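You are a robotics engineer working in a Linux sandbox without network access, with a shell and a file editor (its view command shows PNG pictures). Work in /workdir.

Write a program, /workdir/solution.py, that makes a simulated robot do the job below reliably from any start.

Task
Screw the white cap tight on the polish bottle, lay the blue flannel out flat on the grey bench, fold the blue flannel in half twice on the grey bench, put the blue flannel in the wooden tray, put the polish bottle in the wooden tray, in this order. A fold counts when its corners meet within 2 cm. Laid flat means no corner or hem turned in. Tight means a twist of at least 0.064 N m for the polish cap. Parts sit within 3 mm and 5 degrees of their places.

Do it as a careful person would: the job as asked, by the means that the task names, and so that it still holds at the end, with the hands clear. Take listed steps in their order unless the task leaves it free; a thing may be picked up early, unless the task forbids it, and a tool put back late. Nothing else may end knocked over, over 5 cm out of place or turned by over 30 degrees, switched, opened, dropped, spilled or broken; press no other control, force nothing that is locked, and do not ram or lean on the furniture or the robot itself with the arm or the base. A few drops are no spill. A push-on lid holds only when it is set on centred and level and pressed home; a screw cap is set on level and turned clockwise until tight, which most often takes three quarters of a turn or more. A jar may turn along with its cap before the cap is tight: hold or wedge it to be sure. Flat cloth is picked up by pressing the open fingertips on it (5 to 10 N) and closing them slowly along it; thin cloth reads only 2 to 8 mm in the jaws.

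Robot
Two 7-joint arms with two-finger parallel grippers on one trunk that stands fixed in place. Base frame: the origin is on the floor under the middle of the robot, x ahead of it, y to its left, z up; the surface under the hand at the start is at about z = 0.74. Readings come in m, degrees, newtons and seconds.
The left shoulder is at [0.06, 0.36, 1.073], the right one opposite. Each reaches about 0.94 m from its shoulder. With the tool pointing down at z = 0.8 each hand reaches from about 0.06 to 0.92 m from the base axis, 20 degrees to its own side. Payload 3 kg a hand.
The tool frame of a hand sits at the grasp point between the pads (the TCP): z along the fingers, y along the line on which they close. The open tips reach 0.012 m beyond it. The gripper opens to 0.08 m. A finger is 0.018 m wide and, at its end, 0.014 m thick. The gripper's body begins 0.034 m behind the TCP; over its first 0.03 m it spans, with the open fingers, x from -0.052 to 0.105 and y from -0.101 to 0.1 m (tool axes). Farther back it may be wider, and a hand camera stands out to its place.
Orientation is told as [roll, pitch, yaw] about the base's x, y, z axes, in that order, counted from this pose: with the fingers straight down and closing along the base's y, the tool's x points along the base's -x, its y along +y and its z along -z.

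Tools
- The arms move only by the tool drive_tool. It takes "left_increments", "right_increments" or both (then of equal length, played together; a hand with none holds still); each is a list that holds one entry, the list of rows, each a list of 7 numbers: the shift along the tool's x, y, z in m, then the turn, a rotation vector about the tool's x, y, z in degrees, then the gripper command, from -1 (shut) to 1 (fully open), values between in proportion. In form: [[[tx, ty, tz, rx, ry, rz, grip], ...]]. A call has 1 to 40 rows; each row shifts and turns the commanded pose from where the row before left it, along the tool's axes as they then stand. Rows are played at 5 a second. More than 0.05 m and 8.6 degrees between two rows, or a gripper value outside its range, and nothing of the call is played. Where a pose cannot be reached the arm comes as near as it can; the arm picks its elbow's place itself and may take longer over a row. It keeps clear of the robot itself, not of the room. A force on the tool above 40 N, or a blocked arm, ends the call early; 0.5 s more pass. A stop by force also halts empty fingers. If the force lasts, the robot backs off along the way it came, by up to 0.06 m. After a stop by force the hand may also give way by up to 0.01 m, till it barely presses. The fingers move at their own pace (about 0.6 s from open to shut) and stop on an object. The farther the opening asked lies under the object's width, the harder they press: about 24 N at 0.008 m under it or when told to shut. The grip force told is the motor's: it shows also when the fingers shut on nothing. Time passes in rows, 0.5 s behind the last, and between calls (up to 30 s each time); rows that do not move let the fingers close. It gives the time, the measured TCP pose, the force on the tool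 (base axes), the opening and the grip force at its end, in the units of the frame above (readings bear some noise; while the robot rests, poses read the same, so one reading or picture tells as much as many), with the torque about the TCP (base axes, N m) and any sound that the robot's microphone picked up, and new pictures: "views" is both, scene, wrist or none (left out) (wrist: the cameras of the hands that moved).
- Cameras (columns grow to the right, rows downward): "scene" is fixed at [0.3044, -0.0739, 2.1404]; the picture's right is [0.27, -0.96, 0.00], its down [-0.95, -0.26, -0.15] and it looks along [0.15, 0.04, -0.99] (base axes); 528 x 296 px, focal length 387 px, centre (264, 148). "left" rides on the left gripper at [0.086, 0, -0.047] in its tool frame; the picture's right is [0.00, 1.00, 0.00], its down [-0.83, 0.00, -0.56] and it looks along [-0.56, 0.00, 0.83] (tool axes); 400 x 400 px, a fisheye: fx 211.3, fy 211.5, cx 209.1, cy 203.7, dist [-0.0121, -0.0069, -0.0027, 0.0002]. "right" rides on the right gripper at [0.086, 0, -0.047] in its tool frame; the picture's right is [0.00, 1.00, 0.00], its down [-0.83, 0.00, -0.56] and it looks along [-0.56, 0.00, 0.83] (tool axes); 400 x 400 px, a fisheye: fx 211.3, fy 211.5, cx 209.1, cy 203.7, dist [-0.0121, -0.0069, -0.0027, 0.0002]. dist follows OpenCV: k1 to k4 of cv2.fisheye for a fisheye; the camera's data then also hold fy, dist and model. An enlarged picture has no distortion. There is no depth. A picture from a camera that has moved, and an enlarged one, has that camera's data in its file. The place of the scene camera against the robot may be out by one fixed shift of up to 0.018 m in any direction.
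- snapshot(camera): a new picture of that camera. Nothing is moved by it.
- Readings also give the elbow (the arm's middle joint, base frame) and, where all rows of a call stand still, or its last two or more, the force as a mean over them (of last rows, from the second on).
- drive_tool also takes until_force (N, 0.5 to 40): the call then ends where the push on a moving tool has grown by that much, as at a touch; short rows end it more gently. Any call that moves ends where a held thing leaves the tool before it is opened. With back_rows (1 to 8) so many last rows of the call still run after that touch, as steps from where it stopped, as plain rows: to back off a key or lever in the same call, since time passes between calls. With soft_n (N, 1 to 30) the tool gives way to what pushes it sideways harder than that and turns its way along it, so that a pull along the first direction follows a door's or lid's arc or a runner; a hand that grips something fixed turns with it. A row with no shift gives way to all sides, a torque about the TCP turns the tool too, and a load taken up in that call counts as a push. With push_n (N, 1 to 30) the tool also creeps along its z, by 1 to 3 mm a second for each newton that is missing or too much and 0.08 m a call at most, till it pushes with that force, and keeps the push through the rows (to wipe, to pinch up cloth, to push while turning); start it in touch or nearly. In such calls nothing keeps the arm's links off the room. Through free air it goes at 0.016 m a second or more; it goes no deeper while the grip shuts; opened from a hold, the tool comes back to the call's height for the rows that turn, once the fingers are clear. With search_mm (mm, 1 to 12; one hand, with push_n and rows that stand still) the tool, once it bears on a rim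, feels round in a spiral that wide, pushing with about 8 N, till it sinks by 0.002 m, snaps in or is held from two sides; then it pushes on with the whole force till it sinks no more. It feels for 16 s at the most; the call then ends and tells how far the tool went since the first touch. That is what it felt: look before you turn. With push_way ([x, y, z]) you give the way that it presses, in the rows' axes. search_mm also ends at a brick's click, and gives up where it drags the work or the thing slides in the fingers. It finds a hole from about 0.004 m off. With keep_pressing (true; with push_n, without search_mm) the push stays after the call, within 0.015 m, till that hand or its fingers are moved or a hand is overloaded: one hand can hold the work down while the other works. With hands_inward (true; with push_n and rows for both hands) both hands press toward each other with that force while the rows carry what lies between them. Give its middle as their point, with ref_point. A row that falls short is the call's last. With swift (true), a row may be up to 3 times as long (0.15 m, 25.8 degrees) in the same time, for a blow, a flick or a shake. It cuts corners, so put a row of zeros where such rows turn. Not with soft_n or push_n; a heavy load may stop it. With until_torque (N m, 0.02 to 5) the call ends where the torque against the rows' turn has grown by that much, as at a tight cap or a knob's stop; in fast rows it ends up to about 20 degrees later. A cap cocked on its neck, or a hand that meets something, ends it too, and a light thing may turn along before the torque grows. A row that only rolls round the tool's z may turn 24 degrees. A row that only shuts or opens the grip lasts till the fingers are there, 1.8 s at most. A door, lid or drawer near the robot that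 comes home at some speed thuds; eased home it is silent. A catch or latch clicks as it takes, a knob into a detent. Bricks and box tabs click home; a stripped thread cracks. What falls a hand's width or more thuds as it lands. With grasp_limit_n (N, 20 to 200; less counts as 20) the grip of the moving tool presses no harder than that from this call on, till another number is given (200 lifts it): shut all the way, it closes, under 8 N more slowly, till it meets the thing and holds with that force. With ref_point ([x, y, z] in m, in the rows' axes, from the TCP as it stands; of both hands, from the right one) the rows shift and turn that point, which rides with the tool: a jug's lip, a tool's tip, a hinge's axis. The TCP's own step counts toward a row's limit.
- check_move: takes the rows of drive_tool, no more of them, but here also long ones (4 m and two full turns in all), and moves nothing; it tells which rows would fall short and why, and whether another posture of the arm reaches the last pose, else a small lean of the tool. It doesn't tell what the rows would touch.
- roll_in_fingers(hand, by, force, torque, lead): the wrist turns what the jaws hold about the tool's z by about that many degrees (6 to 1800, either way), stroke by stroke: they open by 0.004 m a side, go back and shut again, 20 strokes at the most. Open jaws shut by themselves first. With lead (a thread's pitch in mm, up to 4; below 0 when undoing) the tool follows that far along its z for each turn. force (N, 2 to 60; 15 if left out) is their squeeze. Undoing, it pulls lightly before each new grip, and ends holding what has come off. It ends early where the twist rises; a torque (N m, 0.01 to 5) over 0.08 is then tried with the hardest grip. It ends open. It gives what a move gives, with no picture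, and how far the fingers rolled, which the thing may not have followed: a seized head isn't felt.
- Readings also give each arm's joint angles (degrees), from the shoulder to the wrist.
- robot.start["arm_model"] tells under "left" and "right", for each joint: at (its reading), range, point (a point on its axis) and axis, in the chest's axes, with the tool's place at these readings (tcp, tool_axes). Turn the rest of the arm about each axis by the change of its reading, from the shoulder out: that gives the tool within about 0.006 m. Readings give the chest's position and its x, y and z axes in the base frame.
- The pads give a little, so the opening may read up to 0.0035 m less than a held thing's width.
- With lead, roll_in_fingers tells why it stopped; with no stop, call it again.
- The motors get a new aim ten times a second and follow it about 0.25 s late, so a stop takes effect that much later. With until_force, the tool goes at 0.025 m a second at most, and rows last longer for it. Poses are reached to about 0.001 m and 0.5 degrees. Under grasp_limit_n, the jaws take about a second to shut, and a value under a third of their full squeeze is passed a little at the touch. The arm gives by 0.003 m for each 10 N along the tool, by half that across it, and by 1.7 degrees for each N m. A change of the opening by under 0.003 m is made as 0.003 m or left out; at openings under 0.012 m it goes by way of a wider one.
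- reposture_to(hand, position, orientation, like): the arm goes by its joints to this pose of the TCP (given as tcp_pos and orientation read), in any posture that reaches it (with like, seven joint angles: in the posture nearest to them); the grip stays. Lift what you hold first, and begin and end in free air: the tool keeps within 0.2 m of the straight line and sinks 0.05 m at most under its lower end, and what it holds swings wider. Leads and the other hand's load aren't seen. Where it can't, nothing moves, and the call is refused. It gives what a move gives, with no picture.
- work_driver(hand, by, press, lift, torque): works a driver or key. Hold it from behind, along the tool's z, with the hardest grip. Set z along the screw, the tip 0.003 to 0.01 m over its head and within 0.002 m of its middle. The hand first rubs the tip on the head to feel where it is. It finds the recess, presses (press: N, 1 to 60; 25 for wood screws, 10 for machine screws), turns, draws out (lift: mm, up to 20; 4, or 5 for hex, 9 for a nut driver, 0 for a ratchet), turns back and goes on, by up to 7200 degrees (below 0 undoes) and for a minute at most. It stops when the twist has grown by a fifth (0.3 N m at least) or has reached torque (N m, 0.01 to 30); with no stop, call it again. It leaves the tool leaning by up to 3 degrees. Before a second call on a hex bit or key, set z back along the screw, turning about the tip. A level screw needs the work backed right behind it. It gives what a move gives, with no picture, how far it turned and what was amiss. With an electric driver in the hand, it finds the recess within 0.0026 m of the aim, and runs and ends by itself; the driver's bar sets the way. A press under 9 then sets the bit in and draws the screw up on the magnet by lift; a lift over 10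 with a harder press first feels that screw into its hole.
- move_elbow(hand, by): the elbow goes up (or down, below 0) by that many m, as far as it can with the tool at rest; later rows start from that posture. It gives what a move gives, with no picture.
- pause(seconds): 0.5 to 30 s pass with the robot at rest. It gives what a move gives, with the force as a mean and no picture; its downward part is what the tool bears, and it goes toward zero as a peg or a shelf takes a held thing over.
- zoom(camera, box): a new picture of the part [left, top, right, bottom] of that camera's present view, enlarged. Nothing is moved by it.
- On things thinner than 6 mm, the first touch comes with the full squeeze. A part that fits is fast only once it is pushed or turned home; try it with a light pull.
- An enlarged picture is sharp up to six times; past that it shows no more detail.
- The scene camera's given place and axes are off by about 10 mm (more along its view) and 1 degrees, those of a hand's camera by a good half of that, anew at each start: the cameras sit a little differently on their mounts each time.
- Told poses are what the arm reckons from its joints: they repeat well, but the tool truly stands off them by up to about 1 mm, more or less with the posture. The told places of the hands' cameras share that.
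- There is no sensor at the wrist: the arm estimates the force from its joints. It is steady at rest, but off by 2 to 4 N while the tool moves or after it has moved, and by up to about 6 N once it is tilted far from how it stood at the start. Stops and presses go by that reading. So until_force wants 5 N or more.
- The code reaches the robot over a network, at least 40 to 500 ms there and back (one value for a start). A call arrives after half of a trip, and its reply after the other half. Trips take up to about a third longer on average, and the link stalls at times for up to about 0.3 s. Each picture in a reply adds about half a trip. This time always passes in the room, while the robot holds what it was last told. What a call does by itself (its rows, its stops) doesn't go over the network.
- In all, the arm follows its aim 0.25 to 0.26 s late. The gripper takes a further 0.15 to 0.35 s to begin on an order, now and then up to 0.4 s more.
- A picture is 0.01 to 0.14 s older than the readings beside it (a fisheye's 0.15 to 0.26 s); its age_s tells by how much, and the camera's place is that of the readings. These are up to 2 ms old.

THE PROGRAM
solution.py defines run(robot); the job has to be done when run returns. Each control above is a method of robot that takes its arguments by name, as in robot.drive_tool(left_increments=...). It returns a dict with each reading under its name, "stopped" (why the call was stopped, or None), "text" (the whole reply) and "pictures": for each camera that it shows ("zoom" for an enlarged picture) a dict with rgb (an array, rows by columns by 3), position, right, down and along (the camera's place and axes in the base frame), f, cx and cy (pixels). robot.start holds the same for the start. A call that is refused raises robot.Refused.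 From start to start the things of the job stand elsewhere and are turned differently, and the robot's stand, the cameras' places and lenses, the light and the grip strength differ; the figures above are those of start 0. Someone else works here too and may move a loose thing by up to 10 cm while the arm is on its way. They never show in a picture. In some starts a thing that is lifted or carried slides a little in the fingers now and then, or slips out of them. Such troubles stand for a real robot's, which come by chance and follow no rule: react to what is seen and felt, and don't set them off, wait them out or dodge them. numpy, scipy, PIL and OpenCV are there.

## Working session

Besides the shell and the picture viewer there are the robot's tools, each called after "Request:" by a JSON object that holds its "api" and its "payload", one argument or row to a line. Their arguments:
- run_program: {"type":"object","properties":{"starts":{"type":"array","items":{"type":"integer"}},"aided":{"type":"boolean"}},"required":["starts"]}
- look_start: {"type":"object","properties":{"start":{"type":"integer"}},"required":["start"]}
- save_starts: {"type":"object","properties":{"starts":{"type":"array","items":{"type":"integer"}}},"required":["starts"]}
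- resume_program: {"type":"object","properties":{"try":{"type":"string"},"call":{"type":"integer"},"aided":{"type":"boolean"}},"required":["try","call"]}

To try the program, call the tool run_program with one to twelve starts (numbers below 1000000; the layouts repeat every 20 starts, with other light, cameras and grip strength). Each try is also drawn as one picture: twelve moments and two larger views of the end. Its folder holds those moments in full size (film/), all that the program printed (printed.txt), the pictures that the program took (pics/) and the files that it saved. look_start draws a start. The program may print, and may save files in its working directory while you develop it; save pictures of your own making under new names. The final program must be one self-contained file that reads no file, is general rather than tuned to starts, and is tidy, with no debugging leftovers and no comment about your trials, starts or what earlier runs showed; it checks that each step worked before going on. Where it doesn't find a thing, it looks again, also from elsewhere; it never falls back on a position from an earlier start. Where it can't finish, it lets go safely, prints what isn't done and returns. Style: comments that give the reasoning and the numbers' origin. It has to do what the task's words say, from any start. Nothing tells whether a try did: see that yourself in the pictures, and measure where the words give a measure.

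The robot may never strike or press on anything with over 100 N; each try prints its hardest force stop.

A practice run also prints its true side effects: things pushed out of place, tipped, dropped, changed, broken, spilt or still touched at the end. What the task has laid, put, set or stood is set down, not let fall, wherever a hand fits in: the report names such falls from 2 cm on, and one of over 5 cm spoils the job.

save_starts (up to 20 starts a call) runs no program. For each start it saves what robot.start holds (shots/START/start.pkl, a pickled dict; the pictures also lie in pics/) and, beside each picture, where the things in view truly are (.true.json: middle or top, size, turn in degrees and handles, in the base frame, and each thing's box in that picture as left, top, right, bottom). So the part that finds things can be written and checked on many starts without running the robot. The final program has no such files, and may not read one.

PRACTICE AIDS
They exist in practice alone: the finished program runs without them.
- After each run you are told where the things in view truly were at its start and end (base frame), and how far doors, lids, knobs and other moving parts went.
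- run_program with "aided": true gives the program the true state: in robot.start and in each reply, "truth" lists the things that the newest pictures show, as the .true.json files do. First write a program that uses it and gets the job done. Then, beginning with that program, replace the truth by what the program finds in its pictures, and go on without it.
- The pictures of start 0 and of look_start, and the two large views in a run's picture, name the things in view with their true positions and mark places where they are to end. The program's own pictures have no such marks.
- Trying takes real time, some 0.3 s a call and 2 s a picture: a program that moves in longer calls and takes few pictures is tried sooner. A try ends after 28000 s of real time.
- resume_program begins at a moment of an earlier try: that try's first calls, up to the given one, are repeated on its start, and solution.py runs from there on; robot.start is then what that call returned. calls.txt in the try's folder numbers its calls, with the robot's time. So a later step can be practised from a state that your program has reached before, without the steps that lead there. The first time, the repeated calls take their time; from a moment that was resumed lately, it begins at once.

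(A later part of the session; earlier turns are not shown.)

```bash
cd /workdir; ls; wc -l src/* dev/*.py; cat src/a_motion.py
```

```text
dev
pics
runs
shots
solution.py
src
start0
  178 src/a_motion.py
  286 src/b_vision.py
  293 src/c_cloth.py
    8 dev/acc.py
   43 dev/ba.py
   38 dev/cal.py
   58 dev/cor.py
   39 dev/exp.py
  101 dev/exp029.py
   29 dev/exp_fold_conv.py
   43 dev/exp_mid1.py
   24 dev/flat9.py
    9 dev/fs.py
   31 dev/hook.py
   17 dev/keeps.py
   13 dev/lay.py
   59 dev/lib0.py
   62 dev/lib1.py
   94 dev/lib2.py
   11 dev/looks.py
   14 dev/mont.py
   16 dev/ov.py
   16 dev/pm.py
    9 dev/site0.py
    9 dev/src.py
   14 dev/st.py
    9 dev/t1.py
   11 dev/t2.py
    9 dev/t3.py
   10 dev/t4.py
   14 dev/t5.py
   29 dev/t6.py
    2 dev/var.py
   19 dev/vis.py
 1617 total
import cv2
import numpy as np
from scipy.ndimage import gaussian_filter1d
from scipy.optimize import least_squares
from scipy.spatial.transform import Rotation

LEFT, RIGHT = HANDS = ("left", "right")
SIDE = {LEFT: 1, RIGHT: -1}
SHOULDER = {h: np.array([0.06, 0.36 * SIDE[h], 1.073]) for h in HANDS}
BENCH = 0.74            # height of the bench top
TIPS = 0.012            # the fingertips reach this far beyond the TCP
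CLEAR = 0.88            # TCP height at which the tips pass over all loose things


class Failed(Exception):
    """A step could not be done; the text says which."""


# ---------------------------------------------------------------- geometry

def unit(v):
    return np.asarray(v, float) / np.linalg.norm(v)


def bearing(v):
    return float(np.degrees(np.arctan2(v[1], v[0])))


def heading(angle):
    return np.array([np.cos(np.radians(angle)), np.sin(np.radians(angle))])


def wrap(angle):
    return (angle + 180) % 360 - 180


def pose(xy, z, yaw, lean=(0, 0)):
    """A hand's pose: TCP, yaw (not wrapped, so it tells the way the wrist is wound) and
    lean (level direction in which the fingers point, times their angle from straight down)."""
    return np.array([xy[0], xy[1], z, yaw, lean[0], lean[1]], float)


def moved(q, by=(0, 0), up=0.0, z=None, yaw=None, lean=None):
    return pose(q[:2] + by, q[2] + up if z is None else z,
                q[3] if yaw is None else yaw, q[4:] if lean is None else lean)


def tool_axes(q):
    turn = (Rotation.from_rotvec([q[5], -q[4], 0], degrees=True)
            * Rotation.from_euler("z", q[3], degrees=True))
    return turn.as_matrix() @ np.diag([-1.0, 1.0, -1.0])


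def outward(hand, xy):
    return unit(np.asarray(xy)[:2] - SHOULDER[hand][:2])


def yaw_fits(hand, xy, yaw, margin=12):
    """The last joint turns from -209 to 119 degrees, counted from the arm's direction."""
    return -209 + margin <= SIDE[hand] * (yaw - bearing(outward(hand, xy))) <= 119 - margin


def stretch(hand, q):
    """From the shoulder to the wrist's middle, which by the arm model lies 0.21 m behind
    the TCP and 0.088 m beside the tool's axis."""
    axis = tool_axes(q)[:, 2]
    arm = q[:3] - 0.21 * axis - SHOULDER[hand]
    along = arm @ axis
    return np.hypot(along, np.linalg.norm(arm - along * axis) - 0.088)


def in_reach(hand, q, spare=0.008):
    """The elbow's range lets the wrist be 0.213 to 0.719 m from the shoulder."""
    return 0.213 + 2 * spare <= stretch(hand, q) <= 0.719 - spare


def reaching(hand, q, most=45, way=None):
    """The pose, leaned just so far that the arm reaches it; None if `most` degrees won't do."""
    if way is None:
        way = outward(hand, q) * (1 if stretch(hand, q) > 0.4 else -1)
    for angle in range(most + 1):
        leaned = moved(q, lean=q[4:] + angle * way)
        if in_reach(hand, leaned):
            return leaned
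    return None


def fitting_yaw(hand, xy, yaw, near):
    """The yaw, give or take whole turns, that the wrist can take and that is nearest to `near`."""
    fits = [y for y in wrap(yaw) + np.array([-360, 0, 360]) if yaw_fits(hand, xy, y)]
    return min(fits, key=lambda y: abs(y - near), default=None)


# ---------------------------------------------------------------- motion

class Arms:
    """Drives the hands through way points: a pose, (pose, opening) or (None, opening).
    A pose that is too far or too near for the arm is leaned into its reach."""

    def __init__(self, robot):
        self.robot = robot
        self.pose, self.width = {}, {}
        self.note(robot.start)
        self.opening = {h: 0.0 if robot.start[h + "_grasp_force"] > 3 else min(0.08, self.width[h])
                        for h in HANDS}

    def note(self, reply):
        self.reply = reply
        for hand in HANDS:
            if hand + "_tcp_pos" not in reply:
                continue
            tcp = np.array(reply[hand + "_tcp_pos"])
            turn = Rotation.from_euler("xyz", reply[hand + "_orientation"], degrees=True)
            fingers = turn.apply([0, 0, -1.0])
            level = max(np.hypot(*fingers[:2]), 1e-9)
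            lean = fingers[:2] / level * np.degrees(np.arctan2(level, -fingers[2]))
            upright = Rotation.from_rotvec([lean[1], -lean[0], 0], degrees=True).inv() * turn
            wound = bearing(outward(hand, tcp)) + SIDE[hand] * reply[hand + "_joint angles"][6]
            yaw = wound + wrap(upright.as_rotvec(degrees=True)[2] - wound)
            self.pose[hand] = pose(tcp, tcp[2], yaw, lean)
            self.width[hand] = reply[hand + "_width"]
        return reply

    def rows(self, paths, step, turn):
        here = {h: self.pose[h] for h in paths}
        opening = dict(self.opening)
        rows = {h: [] for h in paths}
        for k in range(max(map(len, paths.values()))):
            way = {}
            for hand, path in paths.items():
                point = path[min(k, len(path) - 1)]
                goal, width = point if isinstance(point, tuple) else (point, None)
                leaned = None if goal is None else reaching(hand, goal)
                way[hand] = np.zeros(6) if goal is None else (goal if leaned is None else leaned) - here[hand]
                opening[hand] = opening[hand] if width is None else width
            count = int(np.ceil(max(1, *(max(np.linalg.norm(w[:3]) / step, np.linalg.norm(w[3:]) / turn)
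                                         for w in way.values()))))
            for hand in paths:
                for _ in range(count):
                    axes = tool_axes(here[hand])
                    here[hand] = here[hand] + way[hand] / count
                    spin = Rotation.from_matrix(axes.T @ tool_axes(here[hand])).as_rotvec(degrees=True)
                    shift = axes.T @ way[hand][:3] / count
                    rows[hand].append([float(v) for v in (*shift, *spin, opening[hand] / 0.04 - 1)])
        return rows

    def can(self, paths):
        """Whether the arms reach the whole way without meeting each other or the trunk."""
        rows = self.rows(paths, 0.1, 20)
        reply = self.robot.check_move(**{h + "_increments": [r[:40]] for h, r in rows.items()})
        return "short" not in reply["text"]

    def go(self, paths, step=0.045, turn=7.5, look=False, **options):
        """True if the way was gone to its end."""
        rows = self.rows(paths, step, turn)
        if look:
            # a still row lets the arm settle, as the picture is older than the readings
            rows = {h: r + [[0.0] * 6 + r[-1][6:]] for h, r in rows.items()}
        count = len(next(iter(rows.values())))
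        for first in range(0, count, 40):
            part = {h + "_increments": [r[first:first + 40]] for h, r in rows.items()}
            if look and first + 40 >= count:
                part["views"] = "wrist"
            reply = self.note(self.robot.drive_tool(**part, **options))
            for hand in paths:
                self.opening[hand] = (rows[hand][first:first + 40][-1][6] + 1) * 0.04
            if reply["stopped"] or "out of reach" in reply["text"]:
                return False
        return True

    def must(self, paths, **options):
        if not self.go(paths, **options):
            raise Blocked(self.reply["stopped"] or "a pose was out of reach")


class Blocked(Failed):
    """A move ended early."""
```

```bash
cd /workdir; cat src/b_vision.py
```

```text
# ---------------------------------------------------------------- cameras

def project(picture, points):
    ray = np.asarray(points, float) - picture["position"]
    x, y, z = ray @ picture["right"], ray @ picture["down"], ray @ picture["along"]
    if picture.get("model") == "fisheye":
        radius = np.hypot(x, y) + 1e-12
        angle = np.arctan2(radius, z)
        scale = angle * np.polyval([*picture["dist"][::-1], 1], angle ** 2) / radius
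    else:
        scale = 1 / np.maximum(z, 1e-6)
    return np.stack([picture["cx"] + picture["f"] * x * scale,
                     picture["cy"] + picture.get("fy", picture["f"]) * y * scale], -1)


def remounted(picture, axes, error):
    """The picture with its camera shifted (in tool axes) and rolled by the mount's error."""
    roll = Rotation.from_rotvec(picture["along"] * error[3]).as_matrix()
    return dict(picture, position=picture["position"] + axes @ error[:3],
                right=roll @ picture["right"], down=roll @ picture["down"])


def mount_error(pictures, q):
    """Where a hand's camera truly sits, from the open pads in pictures taken at different places.

    The pads are the only thing that is dark in all of them. The point used is where a pad's
    end meets its innermost bulge; (0.0065, +-0.0368, 0.011) is that point in the tool frame."""
    axes = tool_axes(q)
    marks = q[:3] + np.array([[0.0065, -0.0368, 0.011], [0.0065, 0.0368, 0.011]]) @ axes.T
    grey = np.max([p["rgb"].mean(2) / np.median(p["rgb"][100:300, 100:300]) for p in pictures], 0)
    grey = cv2.GaussianBlur(grey, (0, 0), 0.7)
    seen = []
    for side in (-1, 1):
        corner = project(pictures[-1], q[:3] + axes @ [0, side * 0.043, 0.003]).astype(int) - 45
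        patch = cv2.resize(grey[corner[1]:corner[1] + 90, corner[0]:corner[0] + 90], None,
                           fx=4, fy=4, interpolation=cv2.INTER_CUBIC)
        dark = patch < 0.52 * np.percentile(patch, 4) + 0.48 * np.median(patch)
        dark = cv2.morphologyEx(dark.astype("u1"), cv2.MORPH_OPEN, disc(25))
        _, labels, stats, middles = cv2.connectedComponentsWithStats(dark)
        weight = stats[1:, cv2.CC_STAT_AREA] / (1 + ((middles[1:] - 180) ** 2).sum(1) / 100 ** 2)
        if len(weight) == 0:
            return None
        rows, columns = np.nonzero(labels == 1 + np.argmax(weight))
        if not 8000 < len(rows) < 30000:        # a pad covers about 28 x 42 px, here 4 times enlarged
            return None
        end = np.percentile(rows, 2)
        bulge = np.percentile(columns[rows < end + 104], 50 - 48 * side)
        seen.append(corner + (np.array([bulge, end]) + 0.5) / 4 - 0.5)

    def misfit(error):
        off = project(remounted(pictures[-1], axes, error), marks) - seen
        return np.append(off.ravel() / 0.7, error / spread)

    spread = np.array([0.005, 0.005, 0.005, 0.009])     # of the mounts, in m and radians
    fit = least_squares(misfit, np.zeros(4), x_scale=spread)
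    return fit.x if fit.cost < 11 else None


def disc(size):
    return cv2.getStructuringElement(cv2.MORPH_ELLIPSE, (size, size))


class Plan:
    """A picture redrawn as seen from straight above, true to scale at one height."""

    def __init__(self, pictures, middle, half, z=BENCH + 0.002, grain=0.001):
        self.grain, self.z = grain, z
        self.origin = np.asarray(middle, float)[:2] - half
        size = np.round(2 * np.broadcast_to(half, 2) / grain).astype(int)
        self.xy = self.place(np.stack(np.meshgrid(np.arange(size[0]), np.arange(size[1])), -1))
        points = np.dstack([self.xy, np.full(self.xy.shape[:2], z)])
        self.rgb = np.zeros((size[1], size[0], 3), "f4")
        self.seen = np.zeros((size[1], size[0]), bool)
        for picture in pictures:
            pixel = project(picture, points).astype("f4")
            height, width = picture["rgb"].shape[:2]
            inside = (pixel > 1).all(-1) & (pixel < [width - 2, height - 2]).all(-1)
            inside &= open_view(picture, points)
            rgb = cv2.remap(picture["rgb"], pixel[..., 0], pixel[..., 1], cv2.INTER_CUBIC)
            self.rgb[inside] = rgb[inside]
            self.seen |= inside

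    def place(self, pixel):
        return self.origin + (np.asarray(pixel) + 0.5) * self.grain

    def tint(self, white):
        """Logarithms of red and of blue over green, less those of the grey bench."""
        return tints(cv2.GaussianBlur(self.rgb, (0, 0), 0.8)) - white

    def outlines(self, mask):
        """The outlines of a mask's blobs in the base frame, the largest first."""
        found = cv2.findContours(mask.astype("u1"), cv2.RETR_EXTERNAL, cv2.CHAIN_APPROX_NONE)[0]
        return [self.place(c[:, 0]) for c in sorted(found, key=cv2.contourArea, reverse=True)]


def open_view(picture, points):
    """Which points lie within the lens's circle and short of the fingers, 14 degrees below its axis."""
    ray = points - picture["position"]
    along = ray @ picture["along"]
    return (along > 0.59 * np.linalg.norm(ray, axis=-1)) & (ray @ picture["down"] < 0.25 * along)


def tints(rgb):
    level = np.log(np.asarray(rgb, "f4") + 8)
    return level[..., [0, 2]] - level[..., [1]]


def area(outline):
    return cv2.contourArea(np.asarray(outline, "f4"))


# ---------------------------------------------------------------- the flannel in pictures

def blue_mask(plan, white):
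    """The flannel is 0.75 bluer than red, so its edge lies at half that; the sheen on its
    ridges brings it down to 0.2. Teal things are no bluer than they are green."""
    tint = plan.tint(white)
    blueness = (tint[..., 1] - tint[..., 0]) * (plan.seen & (tint[..., 1] > 0.04))
    sheen = cv2.erode((blueness > 0.18).astype("u1"), disc(5))
    return cv2.morphologyEx((blueness > 0.38) | sheen, cv2.MORPH_CLOSE, disc(3))


def flannel_outline(plan, white):
    """The outline of the largest blue patch, a point each millimetre, counter-clockwise."""
    found = plan.outlines(blue_mask(plan, white))
    if not found or area(found[0]) < 0.02 ** 2:
        return None
    line = gaussian_filter1d(found[0], 1.0, axis=0, mode="wrap")
    if cv2.contourArea(line.astype("f4"), True) < 0:
        line = line[::-1]
    line = np.vstack([line, line[:1]])
    length = np.append(0, np.cumsum(np.linalg.norm(np.diff(line, axis=0), axis=1)))
    steps = np.arange(0, length[-1], 0.001)
    return np.stack([np.interp(steps, length, line[:, k]) for k in (0, 1)], 1)


class Corner:
    """A corner of an outline: tip, way (unit bisector, inward), angle, index on the outline,
    and flaw: about 1 or less for a cut corner lying flat, more for the rounded bend of a fold."""

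    def __init__(self, outline, index):
        hems, bend = [], 0
        for side in (-1, 1):
            hem = outline[(index + side * np.arange(4, 25)) % len(outline)]
            middle = hem.mean(0)
            along, across = np.linalg.svd(hem - middle)[2]
            hems.append((middle, along * np.sign(along @ (middle - outline[index]))))
            bend = max(bend, np.abs((hem - middle) @ across).max())
        (a, along_a), (b, along_b) = hems
        self.tip = a + along_a * np.linalg.lstsq(np.c_[along_a, -along_b], b - a, rcond=None)[0][0]
        self.way = unit(along_a + along_b)
        self.angle = np.degrees(np.arccos(np.clip(along_a @ along_b, -1, 1)))
        self.index = index
        blunt = np.linalg.norm(outline - self.tip, axis=1).min()
        self.flaw = abs(self.angle - 90) / 25 + bend / 0.001 + max(0, blunt - 0.002) / 0.002


def corners_of(outline):
    back, ahead = np.roll(outline, 12, 0) - outline, np.roll(outline, -12, 0) - outline
    cross = ahead[:, 0] * back[:, 1] - ahead[:, 1] * back[:, 0]
    angle = np.degrees(np.arctan2(cross, (back * ahead).sum(1))) % 360
    sharpest = np.min([np.roll(angle, k) for k in range(-10, 11)], 0)
    return [Corner(outline, i) for i in np.nonzero((angle < 135) & (angle == sharpest))[0]]



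# ---------------------------------------------------------------- the hard things in pictures

TRAY = np.array([0.32, 0.235])      # outside; its rim is 0.025 high and 0.005 thick
RIM, FLOOR = BENCH + 0.025, BENCH + 0.005
CAP_RADIUS, CAP_HEIGHT = 0.0125, 0.017
NECK = BENCH + 0.1055               # the white insert in the bottle's mouth, 0.0165 across
CAPPED = BENCH + 0.108              # the top of the cap once it is screwed down
BOTTLE_RADIUS = 0.021


def grey_mask(plan, white):
    """The bare bench: no tint, and neither much darker nor much lighter than most of it."""
    level = cv2.GaussianBlur(plan.rgb.mean(2), (0, 0), 0.8)
    plain = plan.seen & (np.abs(plan.tint(white)).max(2) < 0.07)
    usual = np.percentile(level[plain], 60) if plain.any() else 1
    return plain & (level > 0.55 * usual) & (level < 1.35 * usual)


def front_edge(picture, white):
    """The x of the bench's front edge, where the largest grey patch ends toward the robot."""
    plan = Plan([picture], (0.42, picture["position"][1]), (0.27, 0.2), z=BENCH, grain=0.002)
    grey = cv2.morphologyEx(grey_mask(plan, white).astype("u1"), cv2.MORPH_OPEN, disc(9))
    _, labels, stats, _ = cv2.connectedComponentsWithStats(grey)
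    bench = labels == 1 + np.argmax(stats[1:, cv2.CC_STAT_AREA])
    return plan.origin[0] + plan.grain * np.median(bench.argmax(1)[bench.any(1)])


class Tray:
    """`along` points down its length, away from the robot, and `across` to its left."""

    def __init__(self, middle, yaw):
        self.middle, self.along, self.across = np.array(middle), heading(yaw), heading(yaw + 90)
        self.right = self.at(0, -TRAY[1] / 2)[1] - TRAY[0] / 2 * abs(self.along[1])

    def at(self, along, across):
        return self.middle + along * self.along + across * self.across

    def local(self, points):
        return (np.asarray(points) - self.middle) @ np.c_[self.along, self.across]

    def outside(self, points):
        return (np.abs(self.local(points)) - TRAY / 2).max(-1)


def find_tray(picture, white):
    """Fits the tray's outline to a dark brown patch: red 0.37 over green, where the light
    wood of the next bench has 0.17. The flannel may lie in it."""
    plan = Plan([picture], (0.7, picture["position"][1]), (0.38, 0.5), z=RIM, grain=0.002)
    tint = plan.tint(white)
    brown = plan.seen & (tint[..., 0] > 0.24) & (tint[..., 1] < -0.1)
    inner = cv2.erode(plan.seen.astype("u1"), disc(7))
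    for outline in plan.outlines(cv2.morphologyEx(brown.astype("u1"), cv2.MORPH_CLOSE, disc(3)))[:3]:
        column, row = ((outline - plan.origin) / plan.grain).astype(int).T
        edge = outline[inner[row, column] > 0]
        middle, _, yaw = cv2.minAreaRect(outline.astype("f4"))
        if len(edge) < 150:
            continue
        fit = least_squares(lambda p: Tray(p[:2], p[2]).outside(edge) + 0.001, [*middle, (yaw + 45) % 90 - 45],
                            loss="cauchy", f_scale=0.004, x_scale=[0.01, 0.01, 3])
        tray = Tray(fit.x[:2], fit.x[2])
        on_rim = tray.local(edge[np.abs(fit.fun) < 0.008])
        if len(on_rim) > 0.5 * len(edge) and np.all(np.ptp(on_rim, axis=0) > (0.1, 0.21)):
            return tray
    return None


def white_discs(picture, white, middle, half, z, radius):
    """Middles of white discs of this radius at this height, the clearest first. A third of
    the rim may be faint, since a cap's white wall adjoins its top on the camera's side."""
    plan = Plan([picture], middle, half, z, 0.0005 if half < 0.08 else 0.001)
    level = cv2.GaussianBlur(np.log(np.maximum(plan.rgb[..., 2], 0) + 8), (0, 0), 0.7)
    ways = heading(np.arange(0, 360, 15)).T

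    def ring(image, size):
        return np.array([cv2.warpAffine(image, np.c_[np.eye(2), -way * size / plan.grain], image.shape[::-1])
                         for way in ways])

    score = np.sort(ring(level, radius - 0.003) - ring(level, radius + 0.003), 0)[8]
    plain = (plan.seen & (np.abs(plan.tint(white)).max(2) < 0.12)).astype("f4")
    score *= (ring(plain, radius / 2).mean(0) > 0.8) & (ring(plan.seen.astype("f4"), radius + 0.004).min(0) > 0.9)
    steps = ring(level, radius - 0.001) - ring(level, radius + 0.001)
    near = int(0.007 / plan.grain)
    peaks = np.argwhere((score > 0.1) & (score == cv2.dilate(score, disc(3 * near | 1))))
    found = []
    for row, column in sorted(peaks, key=lambda p: -score[tuple(p)]):
        part = np.s_[row - near:row + near + 1, column - near:column + near + 1]
        free = ways @ unit(plan.xy[row, column] - picture["position"][:2]) > -0.3
        fit = np.tanh(steps[free][(np.s_[:], *part)] / 0.3).mean(0)
        weight = np.maximum(fit - 0.85 * fit.max(), 1e-6)
        found.append(np.average(plan.xy[part].reshape(-1, 2), 0, weight.ravel()))
    return found


def colours_at(picture, white, points):
    pixel = project(picture, points).astype("f4")[None]
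    return tints(cv2.remap(picture["rgb"], pixel[..., 0], pixel[..., 1], cv2.INTER_LINEAR)[0]) - white


def circle(xy, radius, z):
    return np.array([[*(xy[:2] + radius * heading(a)), z] for a in range(0, 360, 15)])


def find_bottle(picture, white, middle, half, capped):
    """The bottle is a white top over an amber shoulder, 1.0 redder than blue; the tray has 0.6."""
    z, radius = (CAPPED, CAP_RADIUS) if capped else (NECK, 0.0082)
    for xy in white_discs(picture, white, middle, half, z, radius):
        tint = colours_at(picture, white, circle(xy, 0.017, BENCH + 0.075))
        if np.mean((tint[:, 0] - tint[:, 1] > 0.72) & (tint[:, 1] < -0.25)) > 0.5:
            return xy
    return None


def find_caps(picture, white, middle, half):
    """White discs with plain bench round them."""
    for xy in white_discs(picture, white, middle, half, BENCH + CAP_HEIGHT, CAP_RADIUS):
        plain = [np.mean(np.abs(colours_at(picture, white, circle(xy, radius, z))).max(1) < 0.12)
                 for radius, z in ((0.017, BENCH + CAP_HEIGHT), (0.03, BENCH))]
        if plain[0] > 0.8 and plain[1] > 0.5:
            yield xy
```

```bash
cd /workdir; cat src/c_cloth.py
```

```text
# ---------------------------------------------------------------- looking

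PARK = {LEFT: (0.38, 0.33), RIGHT: (0.40, -0.55)}
SURVEY = 1.115          # TCP height from which a hand's camera takes in the whole flannel
HOVER = 0.86            # TCP height for a last look at a corner; the heap is up to 0.08 high


class Eyes:
    def __init__(self, arms):
        self.arms = arms
        self.error = {h: np.zeros(4) for h in HANDS}
        self.white = {}

    def corrected(self, hand, picture):
        return remounted(picture, tool_axes(self.arms.pose[hand]), self.error[hand])

    def picture(self, hand):
        """The picture that came with the last move, or a new one."""
        reply = self.arms.reply
        if hand not in reply.get("pictures", {}):
            reply = self.arms.robot.snapshot(camera=hand)
        return self.corrected(hand, reply["pictures"][hand])

    def enlarged(self, hand, picture, middle, radius, z=BENCH):
        ring = [[*(np.asarray(middle)[:2] + radius * heading(a)), z] for a in range(0, 360, 30)]
        pixels = project(picture, ring)
        size = int(np.clip(np.ptp(pixels, axis=0).max(), 66, 300))
        left, top = np.clip((pixels.min(0) + pixels.max(0) - size) / 2, 0, 400 - size).astype(int).tolist()
        reply = self.arms.robot.zoom(camera=hand, box=[left, top, left + size, top + size])
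        return self.corrected(hand, reply["pictures"]["zoom"])

    def calibrate(self):
        """Finds each camera's true place and the bench's colour in it. Returns the last pictures."""
        taken, found = {h: [] for h in HANDS}, {}
        # low enough for the pads to stand against the bench, and turned so that the background changes
        for x, y, z, yaw in [(0.44, 0.27, 0.97, 0), (0.40, 0.20, 0.95, -10), (0.42, 0.22, 0.95, 25),
                             (0.60, 0.30, 0.96, 35), (0.56, 0.20, 0.97, 5), (0.44, 0.20, 1.10, 0),
                             (0.62, 0.22, 0.95, 20), (0.38, 0.30, 0.95, 45), (0.44, 0.20, 1.10, 0)]:
            self.arms.must({h: [(pose((x, SIDE[h] * y - 0.05), z, -SIDE[h] * yaw), 0.08)] for h in HANDS},
                           look=True)
            for hand in HANDS:
                taken[hand].append(self.arms.reply["pictures"][hand])
            if z > 1:
                found = {h: mount_error(taken[h], self.arms.pose[h]) for h in HANDS}
                if all(error is not None for error in found.values()):
                    break
        self.error.update({h: error for h, error in found.items() if error is not None})
        pictures = {h: self.picture(h) for h in HANDS}
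        for hand in HANDS:
            plan = Plan([pictures[hand]], (0.65, -0.15), (0.2, 0.35), grain=0.003)
            tint = plan.tint(0)[plan.seen]
            white = np.median(tint, 0)
            for width in (0.25, 0.15, 0.08):
                white = np.median(tint[np.abs(tint - white).max(1) < width], 0)
            self.white[hand] = white
        return pictures

    def survey(self, hand, middle, radius):
        """Takes the hand's camera over a place. Returns its picture."""
        arms = self.arms
        yaw = arms.pose[hand][3]
        while not yaw_fits(hand, middle, yaw, 30):
            yaw -= np.sign(yaw - bearing(outward(hand, middle))) * 10
        # the camera sees 20 degrees behind itself, 0.14 m from this height, and rides 0.086 m behind the TCP
        goal = pose(middle + heading(yaw) * (0.086 - max(0.06, radius - 0.13)), SURVEY, yaw)
        while not in_reach(hand, goal):
            goal = moved(goal, -0.01 * outward(hand, goal))
        arms.must({hand: [moved(arms.pose[hand], z=max(CLEAR, arms.pose[hand][2])), goal]}, look=True)
        return self.picture(hand)


# ---------------------------------------------------------------- the flannel

SHORT, LONG = 0.316, 0.387      # the flannel's sides
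INSET = 0.031                   # from a corner's tip to the middle of a pinch: both fingertips lie on the cloth
SPAN = 0.034                    # opening for that pinch
HELD = 0.0015                   # two plies read 0.002 or more, empty jaws 0.001 or less


class Hold:
    """A pinched corner: `twist` is the hand's yaw less the bearing of the corner's bisector."""

    def __init__(self, twist, span):
        self.twist, self.span = twist, span


class Flannel:
    def __init__(self, arms, eyes, site):
        self.arms, self.eyes, self.site = arms, eyes, site
        self.middle, self.radius = site.flannel, 0.2

    def park(self, hand):
        here = self.arms.pose[hand]
        yaw = here[3] if yaw_fits(hand, PARK[hand], here[3], 25) else 0
        if np.linalg.norm(here[:2] - PARK[hand]) > 0.02:
            self.arms.must({hand: [moved(here, z=max(here[2], CLEAR + 0.05)), pose(PARK[hand], 1.0, yaw)]})

    def look(self):
        """The flannel's outline, seen by the right hand from above."""
        self.park(LEFT)
        for _ in range(4):
            picture = self.eyes.survey(RIGHT, self.middle, self.radius)
            white = self.eyes.white[RIGHT]
            rough = flannel_outline(Plan([picture], self.middle, 0.4, grain=0.002), white)
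            if rough is None:
                raise Failed("the flannel is not to be seen")
            middle, radius = cv2.minEnclosingCircle(rough.astype("f4"))
            whole = open_view(picture, np.c_[middle + (rough - middle) * 1.06, np.full(len(rough), BENCH)]).all()
            self.middle, self.radius = np.array(middle), radius + 0.02
            if whole:
                break
        sharp = self.eyes.enlarged(RIGHT, picture, self.middle, self.radius)
        self.plan = Plan([picture, sharp], self.middle, self.radius + 0.02)
        outline = flannel_outline(self.plan, white)
        keep('look', self.plan.rgb.astype('u1'), self.plan.origin, outline)  # DEV
        return outline

    def corner_near(self, hand, tip, within=0.06):
        """The corner near `tip` in the hand's present picture."""
        plan = Plan([self.eyes.picture(hand)], tip, within + 0.04)
        outline = flannel_outline(plan, self.eyes.white[hand])
        near = [] if outline is None else [c for c in corners_of(outline) if np.linalg.norm(c.tip - tip) < within]
        keep('near', plan.rgb.astype('u1'), plan.origin, outline)  # DEV
        return min(near, key=lambda c: c.flaw + np.linalg.norm(c.tip - tip) / 0.015, default=None)

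    def press(self, hand, q, lowest=BENCH + TIPS - 0.004):
        """Sets the fingertips down on what lies under pose q."""
        arms = self.arms
        start = max(q[2], lowest + 0.014)
        arms.must({hand: [moved(q, z=start + 0.02), moved(q, z=start)]})
        arms.go({hand: [moved(q, z=lowest)]}, step=0.002, until_force=5)

    def stroke(self, hand, by, opening, push):
        """Opens or shuts the jaws slowly while the tips press on the cloth and the hand moves `by`."""
        here, before = self.arms.pose[hand], self.arms.opening[hand]
        count = max(4, int(abs(opening - before) / 0.004))
        path = [(moved(here, by * k / count), before + (opening - before) * k / count) for k in range(count + 1)]
        return self.arms.go({hand: [None] + path}, push_n=push)

    def pinch(self, hand, tip, way, twist, inset=INSET, span=SPAN):
        """Pinches up the cloth at a corner. The hand moves inward by half the opening as it
        shuts, so that the rest of the cloth stays where it is. True if the jaws hold it."""
        arms = self.arms
        q = pose(tip + inset * way, 0.76, twist + bearing(way))
        q[3] = arms.pose[hand][3] + wrap(q[3] - arms.pose[hand][3])
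        arms.must({hand: [(moved(q, z=0.82), span)]})
        self.press(hand, q)
        self.stroke(hand, way * span / 2, 0.0, 7)
        arms.must({hand: [moved(arms.pose[hand], up=0.025)]})
        return arms.width[hand] > HELD

    def way_over(self, hand, corner, twist):
        yaw = min((bearing(corner.way) + twist + k for k in (-360, 0, 360)),
                  key=lambda y: abs(SIDE[hand] * (y - bearing(outward(hand, corner.tip))) + 45))
        above = pose(corner.tip + INSET * corner.way, HOVER, yaw)
        here = self.arms.pose[hand]
        return [(moved(here, z=max(here[2], HOVER)), SPAN), moved(above, z=max(HOVER, min(here[2], 0.95))), above]

    def take(self, hand, corner, twists):
        """Tries to pinch a corner with each hand yaw in turn, looking closely before each try."""
        for twist in twists:
            path = self.way_over(hand, corner, twist)
            if not self.arms.can({hand: path}):
                continue
            self.arms.must({hand: path}, look=True)
            corner = self.corner_near(hand, corner.tip)
            if corner is None:
                return None
            print('take', hand, twist, _r(corner.tip), _r(corner.way), corner.flaw); cloth()  # DEV
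            if self.pinch(hand, corner.tip, corner.way, twist):
                return Hold(twist, SPAN)
        return None

    def unpinch(self, hand, way, span):
        """Sets a pinch down and undoes it: the opening fingertips spread the cloth out again."""
        arms = self.arms
        # coming down inward turns the dangling tip outward, so that it isn't tucked under
        here = moved(arms.pose[hand], way * 0.012, z=BENCH + TIPS + 0.004)
        arms.must({hand: [here]}, step=0.005)
        arms.go({hand: [moved(here, z=BENCH + TIPS - 0.004)]}, step=0.002, until_force=5)
        self.stroke(hand, -way * (span / 2 + 0.016), span, 5)
        arms.must({hand: [moved(arms.pose[hand], up=0.04)]})

    def choose_pair(self, outline):
        """Two corners with one hem between them, for the left and the right hand."""
        corners = [c for c in corners_of(outline) if c.flaw < 3.5]
        best = None
        for a in corners:
            for b in corners:
                hem = (a.index - b.index) % len(outline) * 0.001
                askew = abs(wrap(bearing(b.tip - a.tip) + 90))
                if not (0.16 < hem < 0.45 and askew < 105 and np.linalg.norm(a.tip - b.tip) > 0.15):
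                    continue
                cost = a.flaw + b.flaw + askew / 90 + max(0, 0.27 - hem, hem - LONG) / 0.04
                if best is None or cost < best[0]:
                    best = cost, a, b
        return best and best[1:]

    def bring_near(self, corner):
        """The right hand drags a corner to where the left one reaches it."""
        site = self.site
        hold = self.take(RIGHT, corner, (90, 0))
        if hold:
            here = self.arms.pose[RIGHT]
            goal = np.array([site.front + 0.09, site.left - 0.04])
            goal = here[:2] + unit(goal - here[:2]) * min(np.linalg.norm(goal - here[:2]),
                                                          np.linalg.norm(here[:2] - SHOULDER[LEFT][:2]) - 0.72)
            self.arms.must({RIGHT: [pose(goal, 0.775, here[3]), pose(goal, 0.764, here[3])]}, step=0.03)
            self.unpinch(RIGHT, heading(here[3] - hold.twist), hold.span)

    def hang_and_lay(self, a, b):
        arms, site = self.arms, self.site
        holds = {RIGHT: self.take(RIGHT, b, (0, -90))}
        if not holds[RIGHT]:
            return
        here = arms.pose[RIGHT]
        twists = (-90, 0) if holds[RIGHT].twist == 0 else (0, -90)
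        aside = unit(unit(b.tip - a.tip) + [0, -1.5])
        for shift in (0, 0.04, 0.04, 0.04):
            here = moved(here, shift * aside)
            arms.must({RIGHT: [moved(here, z=0.80, lean=-30 * aside)]}, step=0.025)
            path = self.way_over(LEFT, a, twists[0])
            if arms.can({LEFT: path + [moved(path[-1], 0.03 * a.way, z=0.76)]}):
                break
        holds[LEFT] = self.take(LEFT, a, twists)
        if not holds[LEFT]:
            self.park(LEFT)
            arms.must({RIGHT: [moved(here, z=0.764)]})
            self.unpinch(RIGHT, heading(here[3] - holds[RIGHT].twist), SPAN)
            return
        # Up and round until the hands stand side by side, leaning apart so that the arms keep clear.
        start = {h: arms.pose[h] for h in HANDS}
        middle, gap = (start[LEFT] + start[RIGHT])[:2] / 2, (start[LEFT] - start[RIGHT])[:2]
        yaw = {h: -135 * SIDE[h] + holds[h].twist for h in HANDS}
        hang = np.array([max(site.front - 0.02, 0.25), site.left - SHORT / 2])
        paths = {h: [] for h in HANDS}
        for share, z, lean in [(0, 0.82, 15), (0.15, 0.95, 22), (0.55, 1.08, 22), (1, 1.13, 10)]:
            across = heading(bearing(gap) + min(1, 1.6 * share) * wrap(90 - bearing(gap)))
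            apart = np.linalg.norm(gap) + share * max(0, 0.23 - np.linalg.norm(gap))
            for h in HANDS:
                paths[h].append(pose(middle + share * (hang - middle) + SIDE[h] * across * apart / 2, z,
                                     start[h][3] + share * (yaw[h] - start[h][3]),
                                     -SIDE[h] * unit(across + [0, 1.5]) * (lean if share or h == LEFT else 28)))
        arms.must(paths, step=0.035)
        arms.go({RIGHT: [moved(arms.pose[RIGHT], (0, arms.pose[LEFT][1] - 0.37 - arms.pose[RIGHT][1]))]},
                step=0.004, until_force=7)
        apart = arms.pose[LEFT][1] - arms.pose[RIGHT][1] - 0.004
        depth = LONG if apart < 0.295 else SHORT
        print('apart', apart, arms.width)  # DEV
        y = {LEFT: site.left - 0.035, RIGHT: site.left - 0.035 - apart}
        end = site.front + 0.02 + depth - 0.035
        while reaching(LEFT, pose((end + 0.015, y[LEFT]), 0.755, 0), 17) is None:
            end -= 0.005
        x = hang[0]
        way = [(x, BENCH + depth - 0.03), (x, BENCH + depth - 0.14), (x + 0.08, BENCH + depth - 0.21),
               (end - 0.04, 0.78), (end, 0.768)]
        # close to the trunk the fingers point back, or the elbows would have to fold too far
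        paths = {h: [pose((x, y[h]), z, yaw[h], (-np.clip((0.35 - x) * 220, 0, 22), 0)) for x, z in way]
                 for h in HANDS}
        lean = reaching(LEFT, pose((end + 0.015, y[LEFT]), 0.755, 0), 17)[4:]
        paths[LEFT][-2:] = [moved(q, lean=lean) for q in paths[LEFT][-2:]]
        arms.must(paths, step=0.03)
        for hand in HANDS:
            self.unpinch(hand, heading(-135 * SIDE[hand]), holds[hand].span)
        self.middle, self.radius = np.array([end - depth / 2 + 0.03, (y[LEFT] + y[RIGHT]) / 2]), 0.27

    def flat(self, outline):
        """The four corners if the flannel lies flat: near left, near right, far right, far left."""
        box = cv2.boxPoints(cv2.minAreaRect(outline.astype("f4"))).astype(float)
        box = box[np.argsort([(bearing(p - box.mean(0)) - 90) % 360 for p in box])]
        corners = [min(corners_of(outline), key=lambda c: np.linalg.norm(c.tip - p)) for p in box]
        print('flat?', round(area(outline) / (SHORT * LONG), 3), [(round(float(np.linalg.norm(c.tip - p)), 3), round(float(c.flaw), 1)) for c, p in zip(corners, box)])  # DEV
        if area(outline) > 0.96 * SHORT * LONG and all(np.linalg.norm(c.tip - p) < 0.015 for c, p in zip(corners, box)):
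            return corners

    def spread(self, tries=8):
        for _ in range(tries):
            outline = self.look()
            cloth('look')  # DEV
            corners = self.flat(outline)
            if corners:
                return corners
            pair = self.choose_pair(outline)
            if pair is None:
                raise Failed("no corners")
            a, b = pair
            if not in_reach(LEFT, pose(a.tip + (INSET + SPAN / 2) * a.way, 0.752, 0)):
                self.bring_near(a)
            else:
                self.hang_and_lay(a, b)
        raise Failed("the flannel is not laid flat")
```

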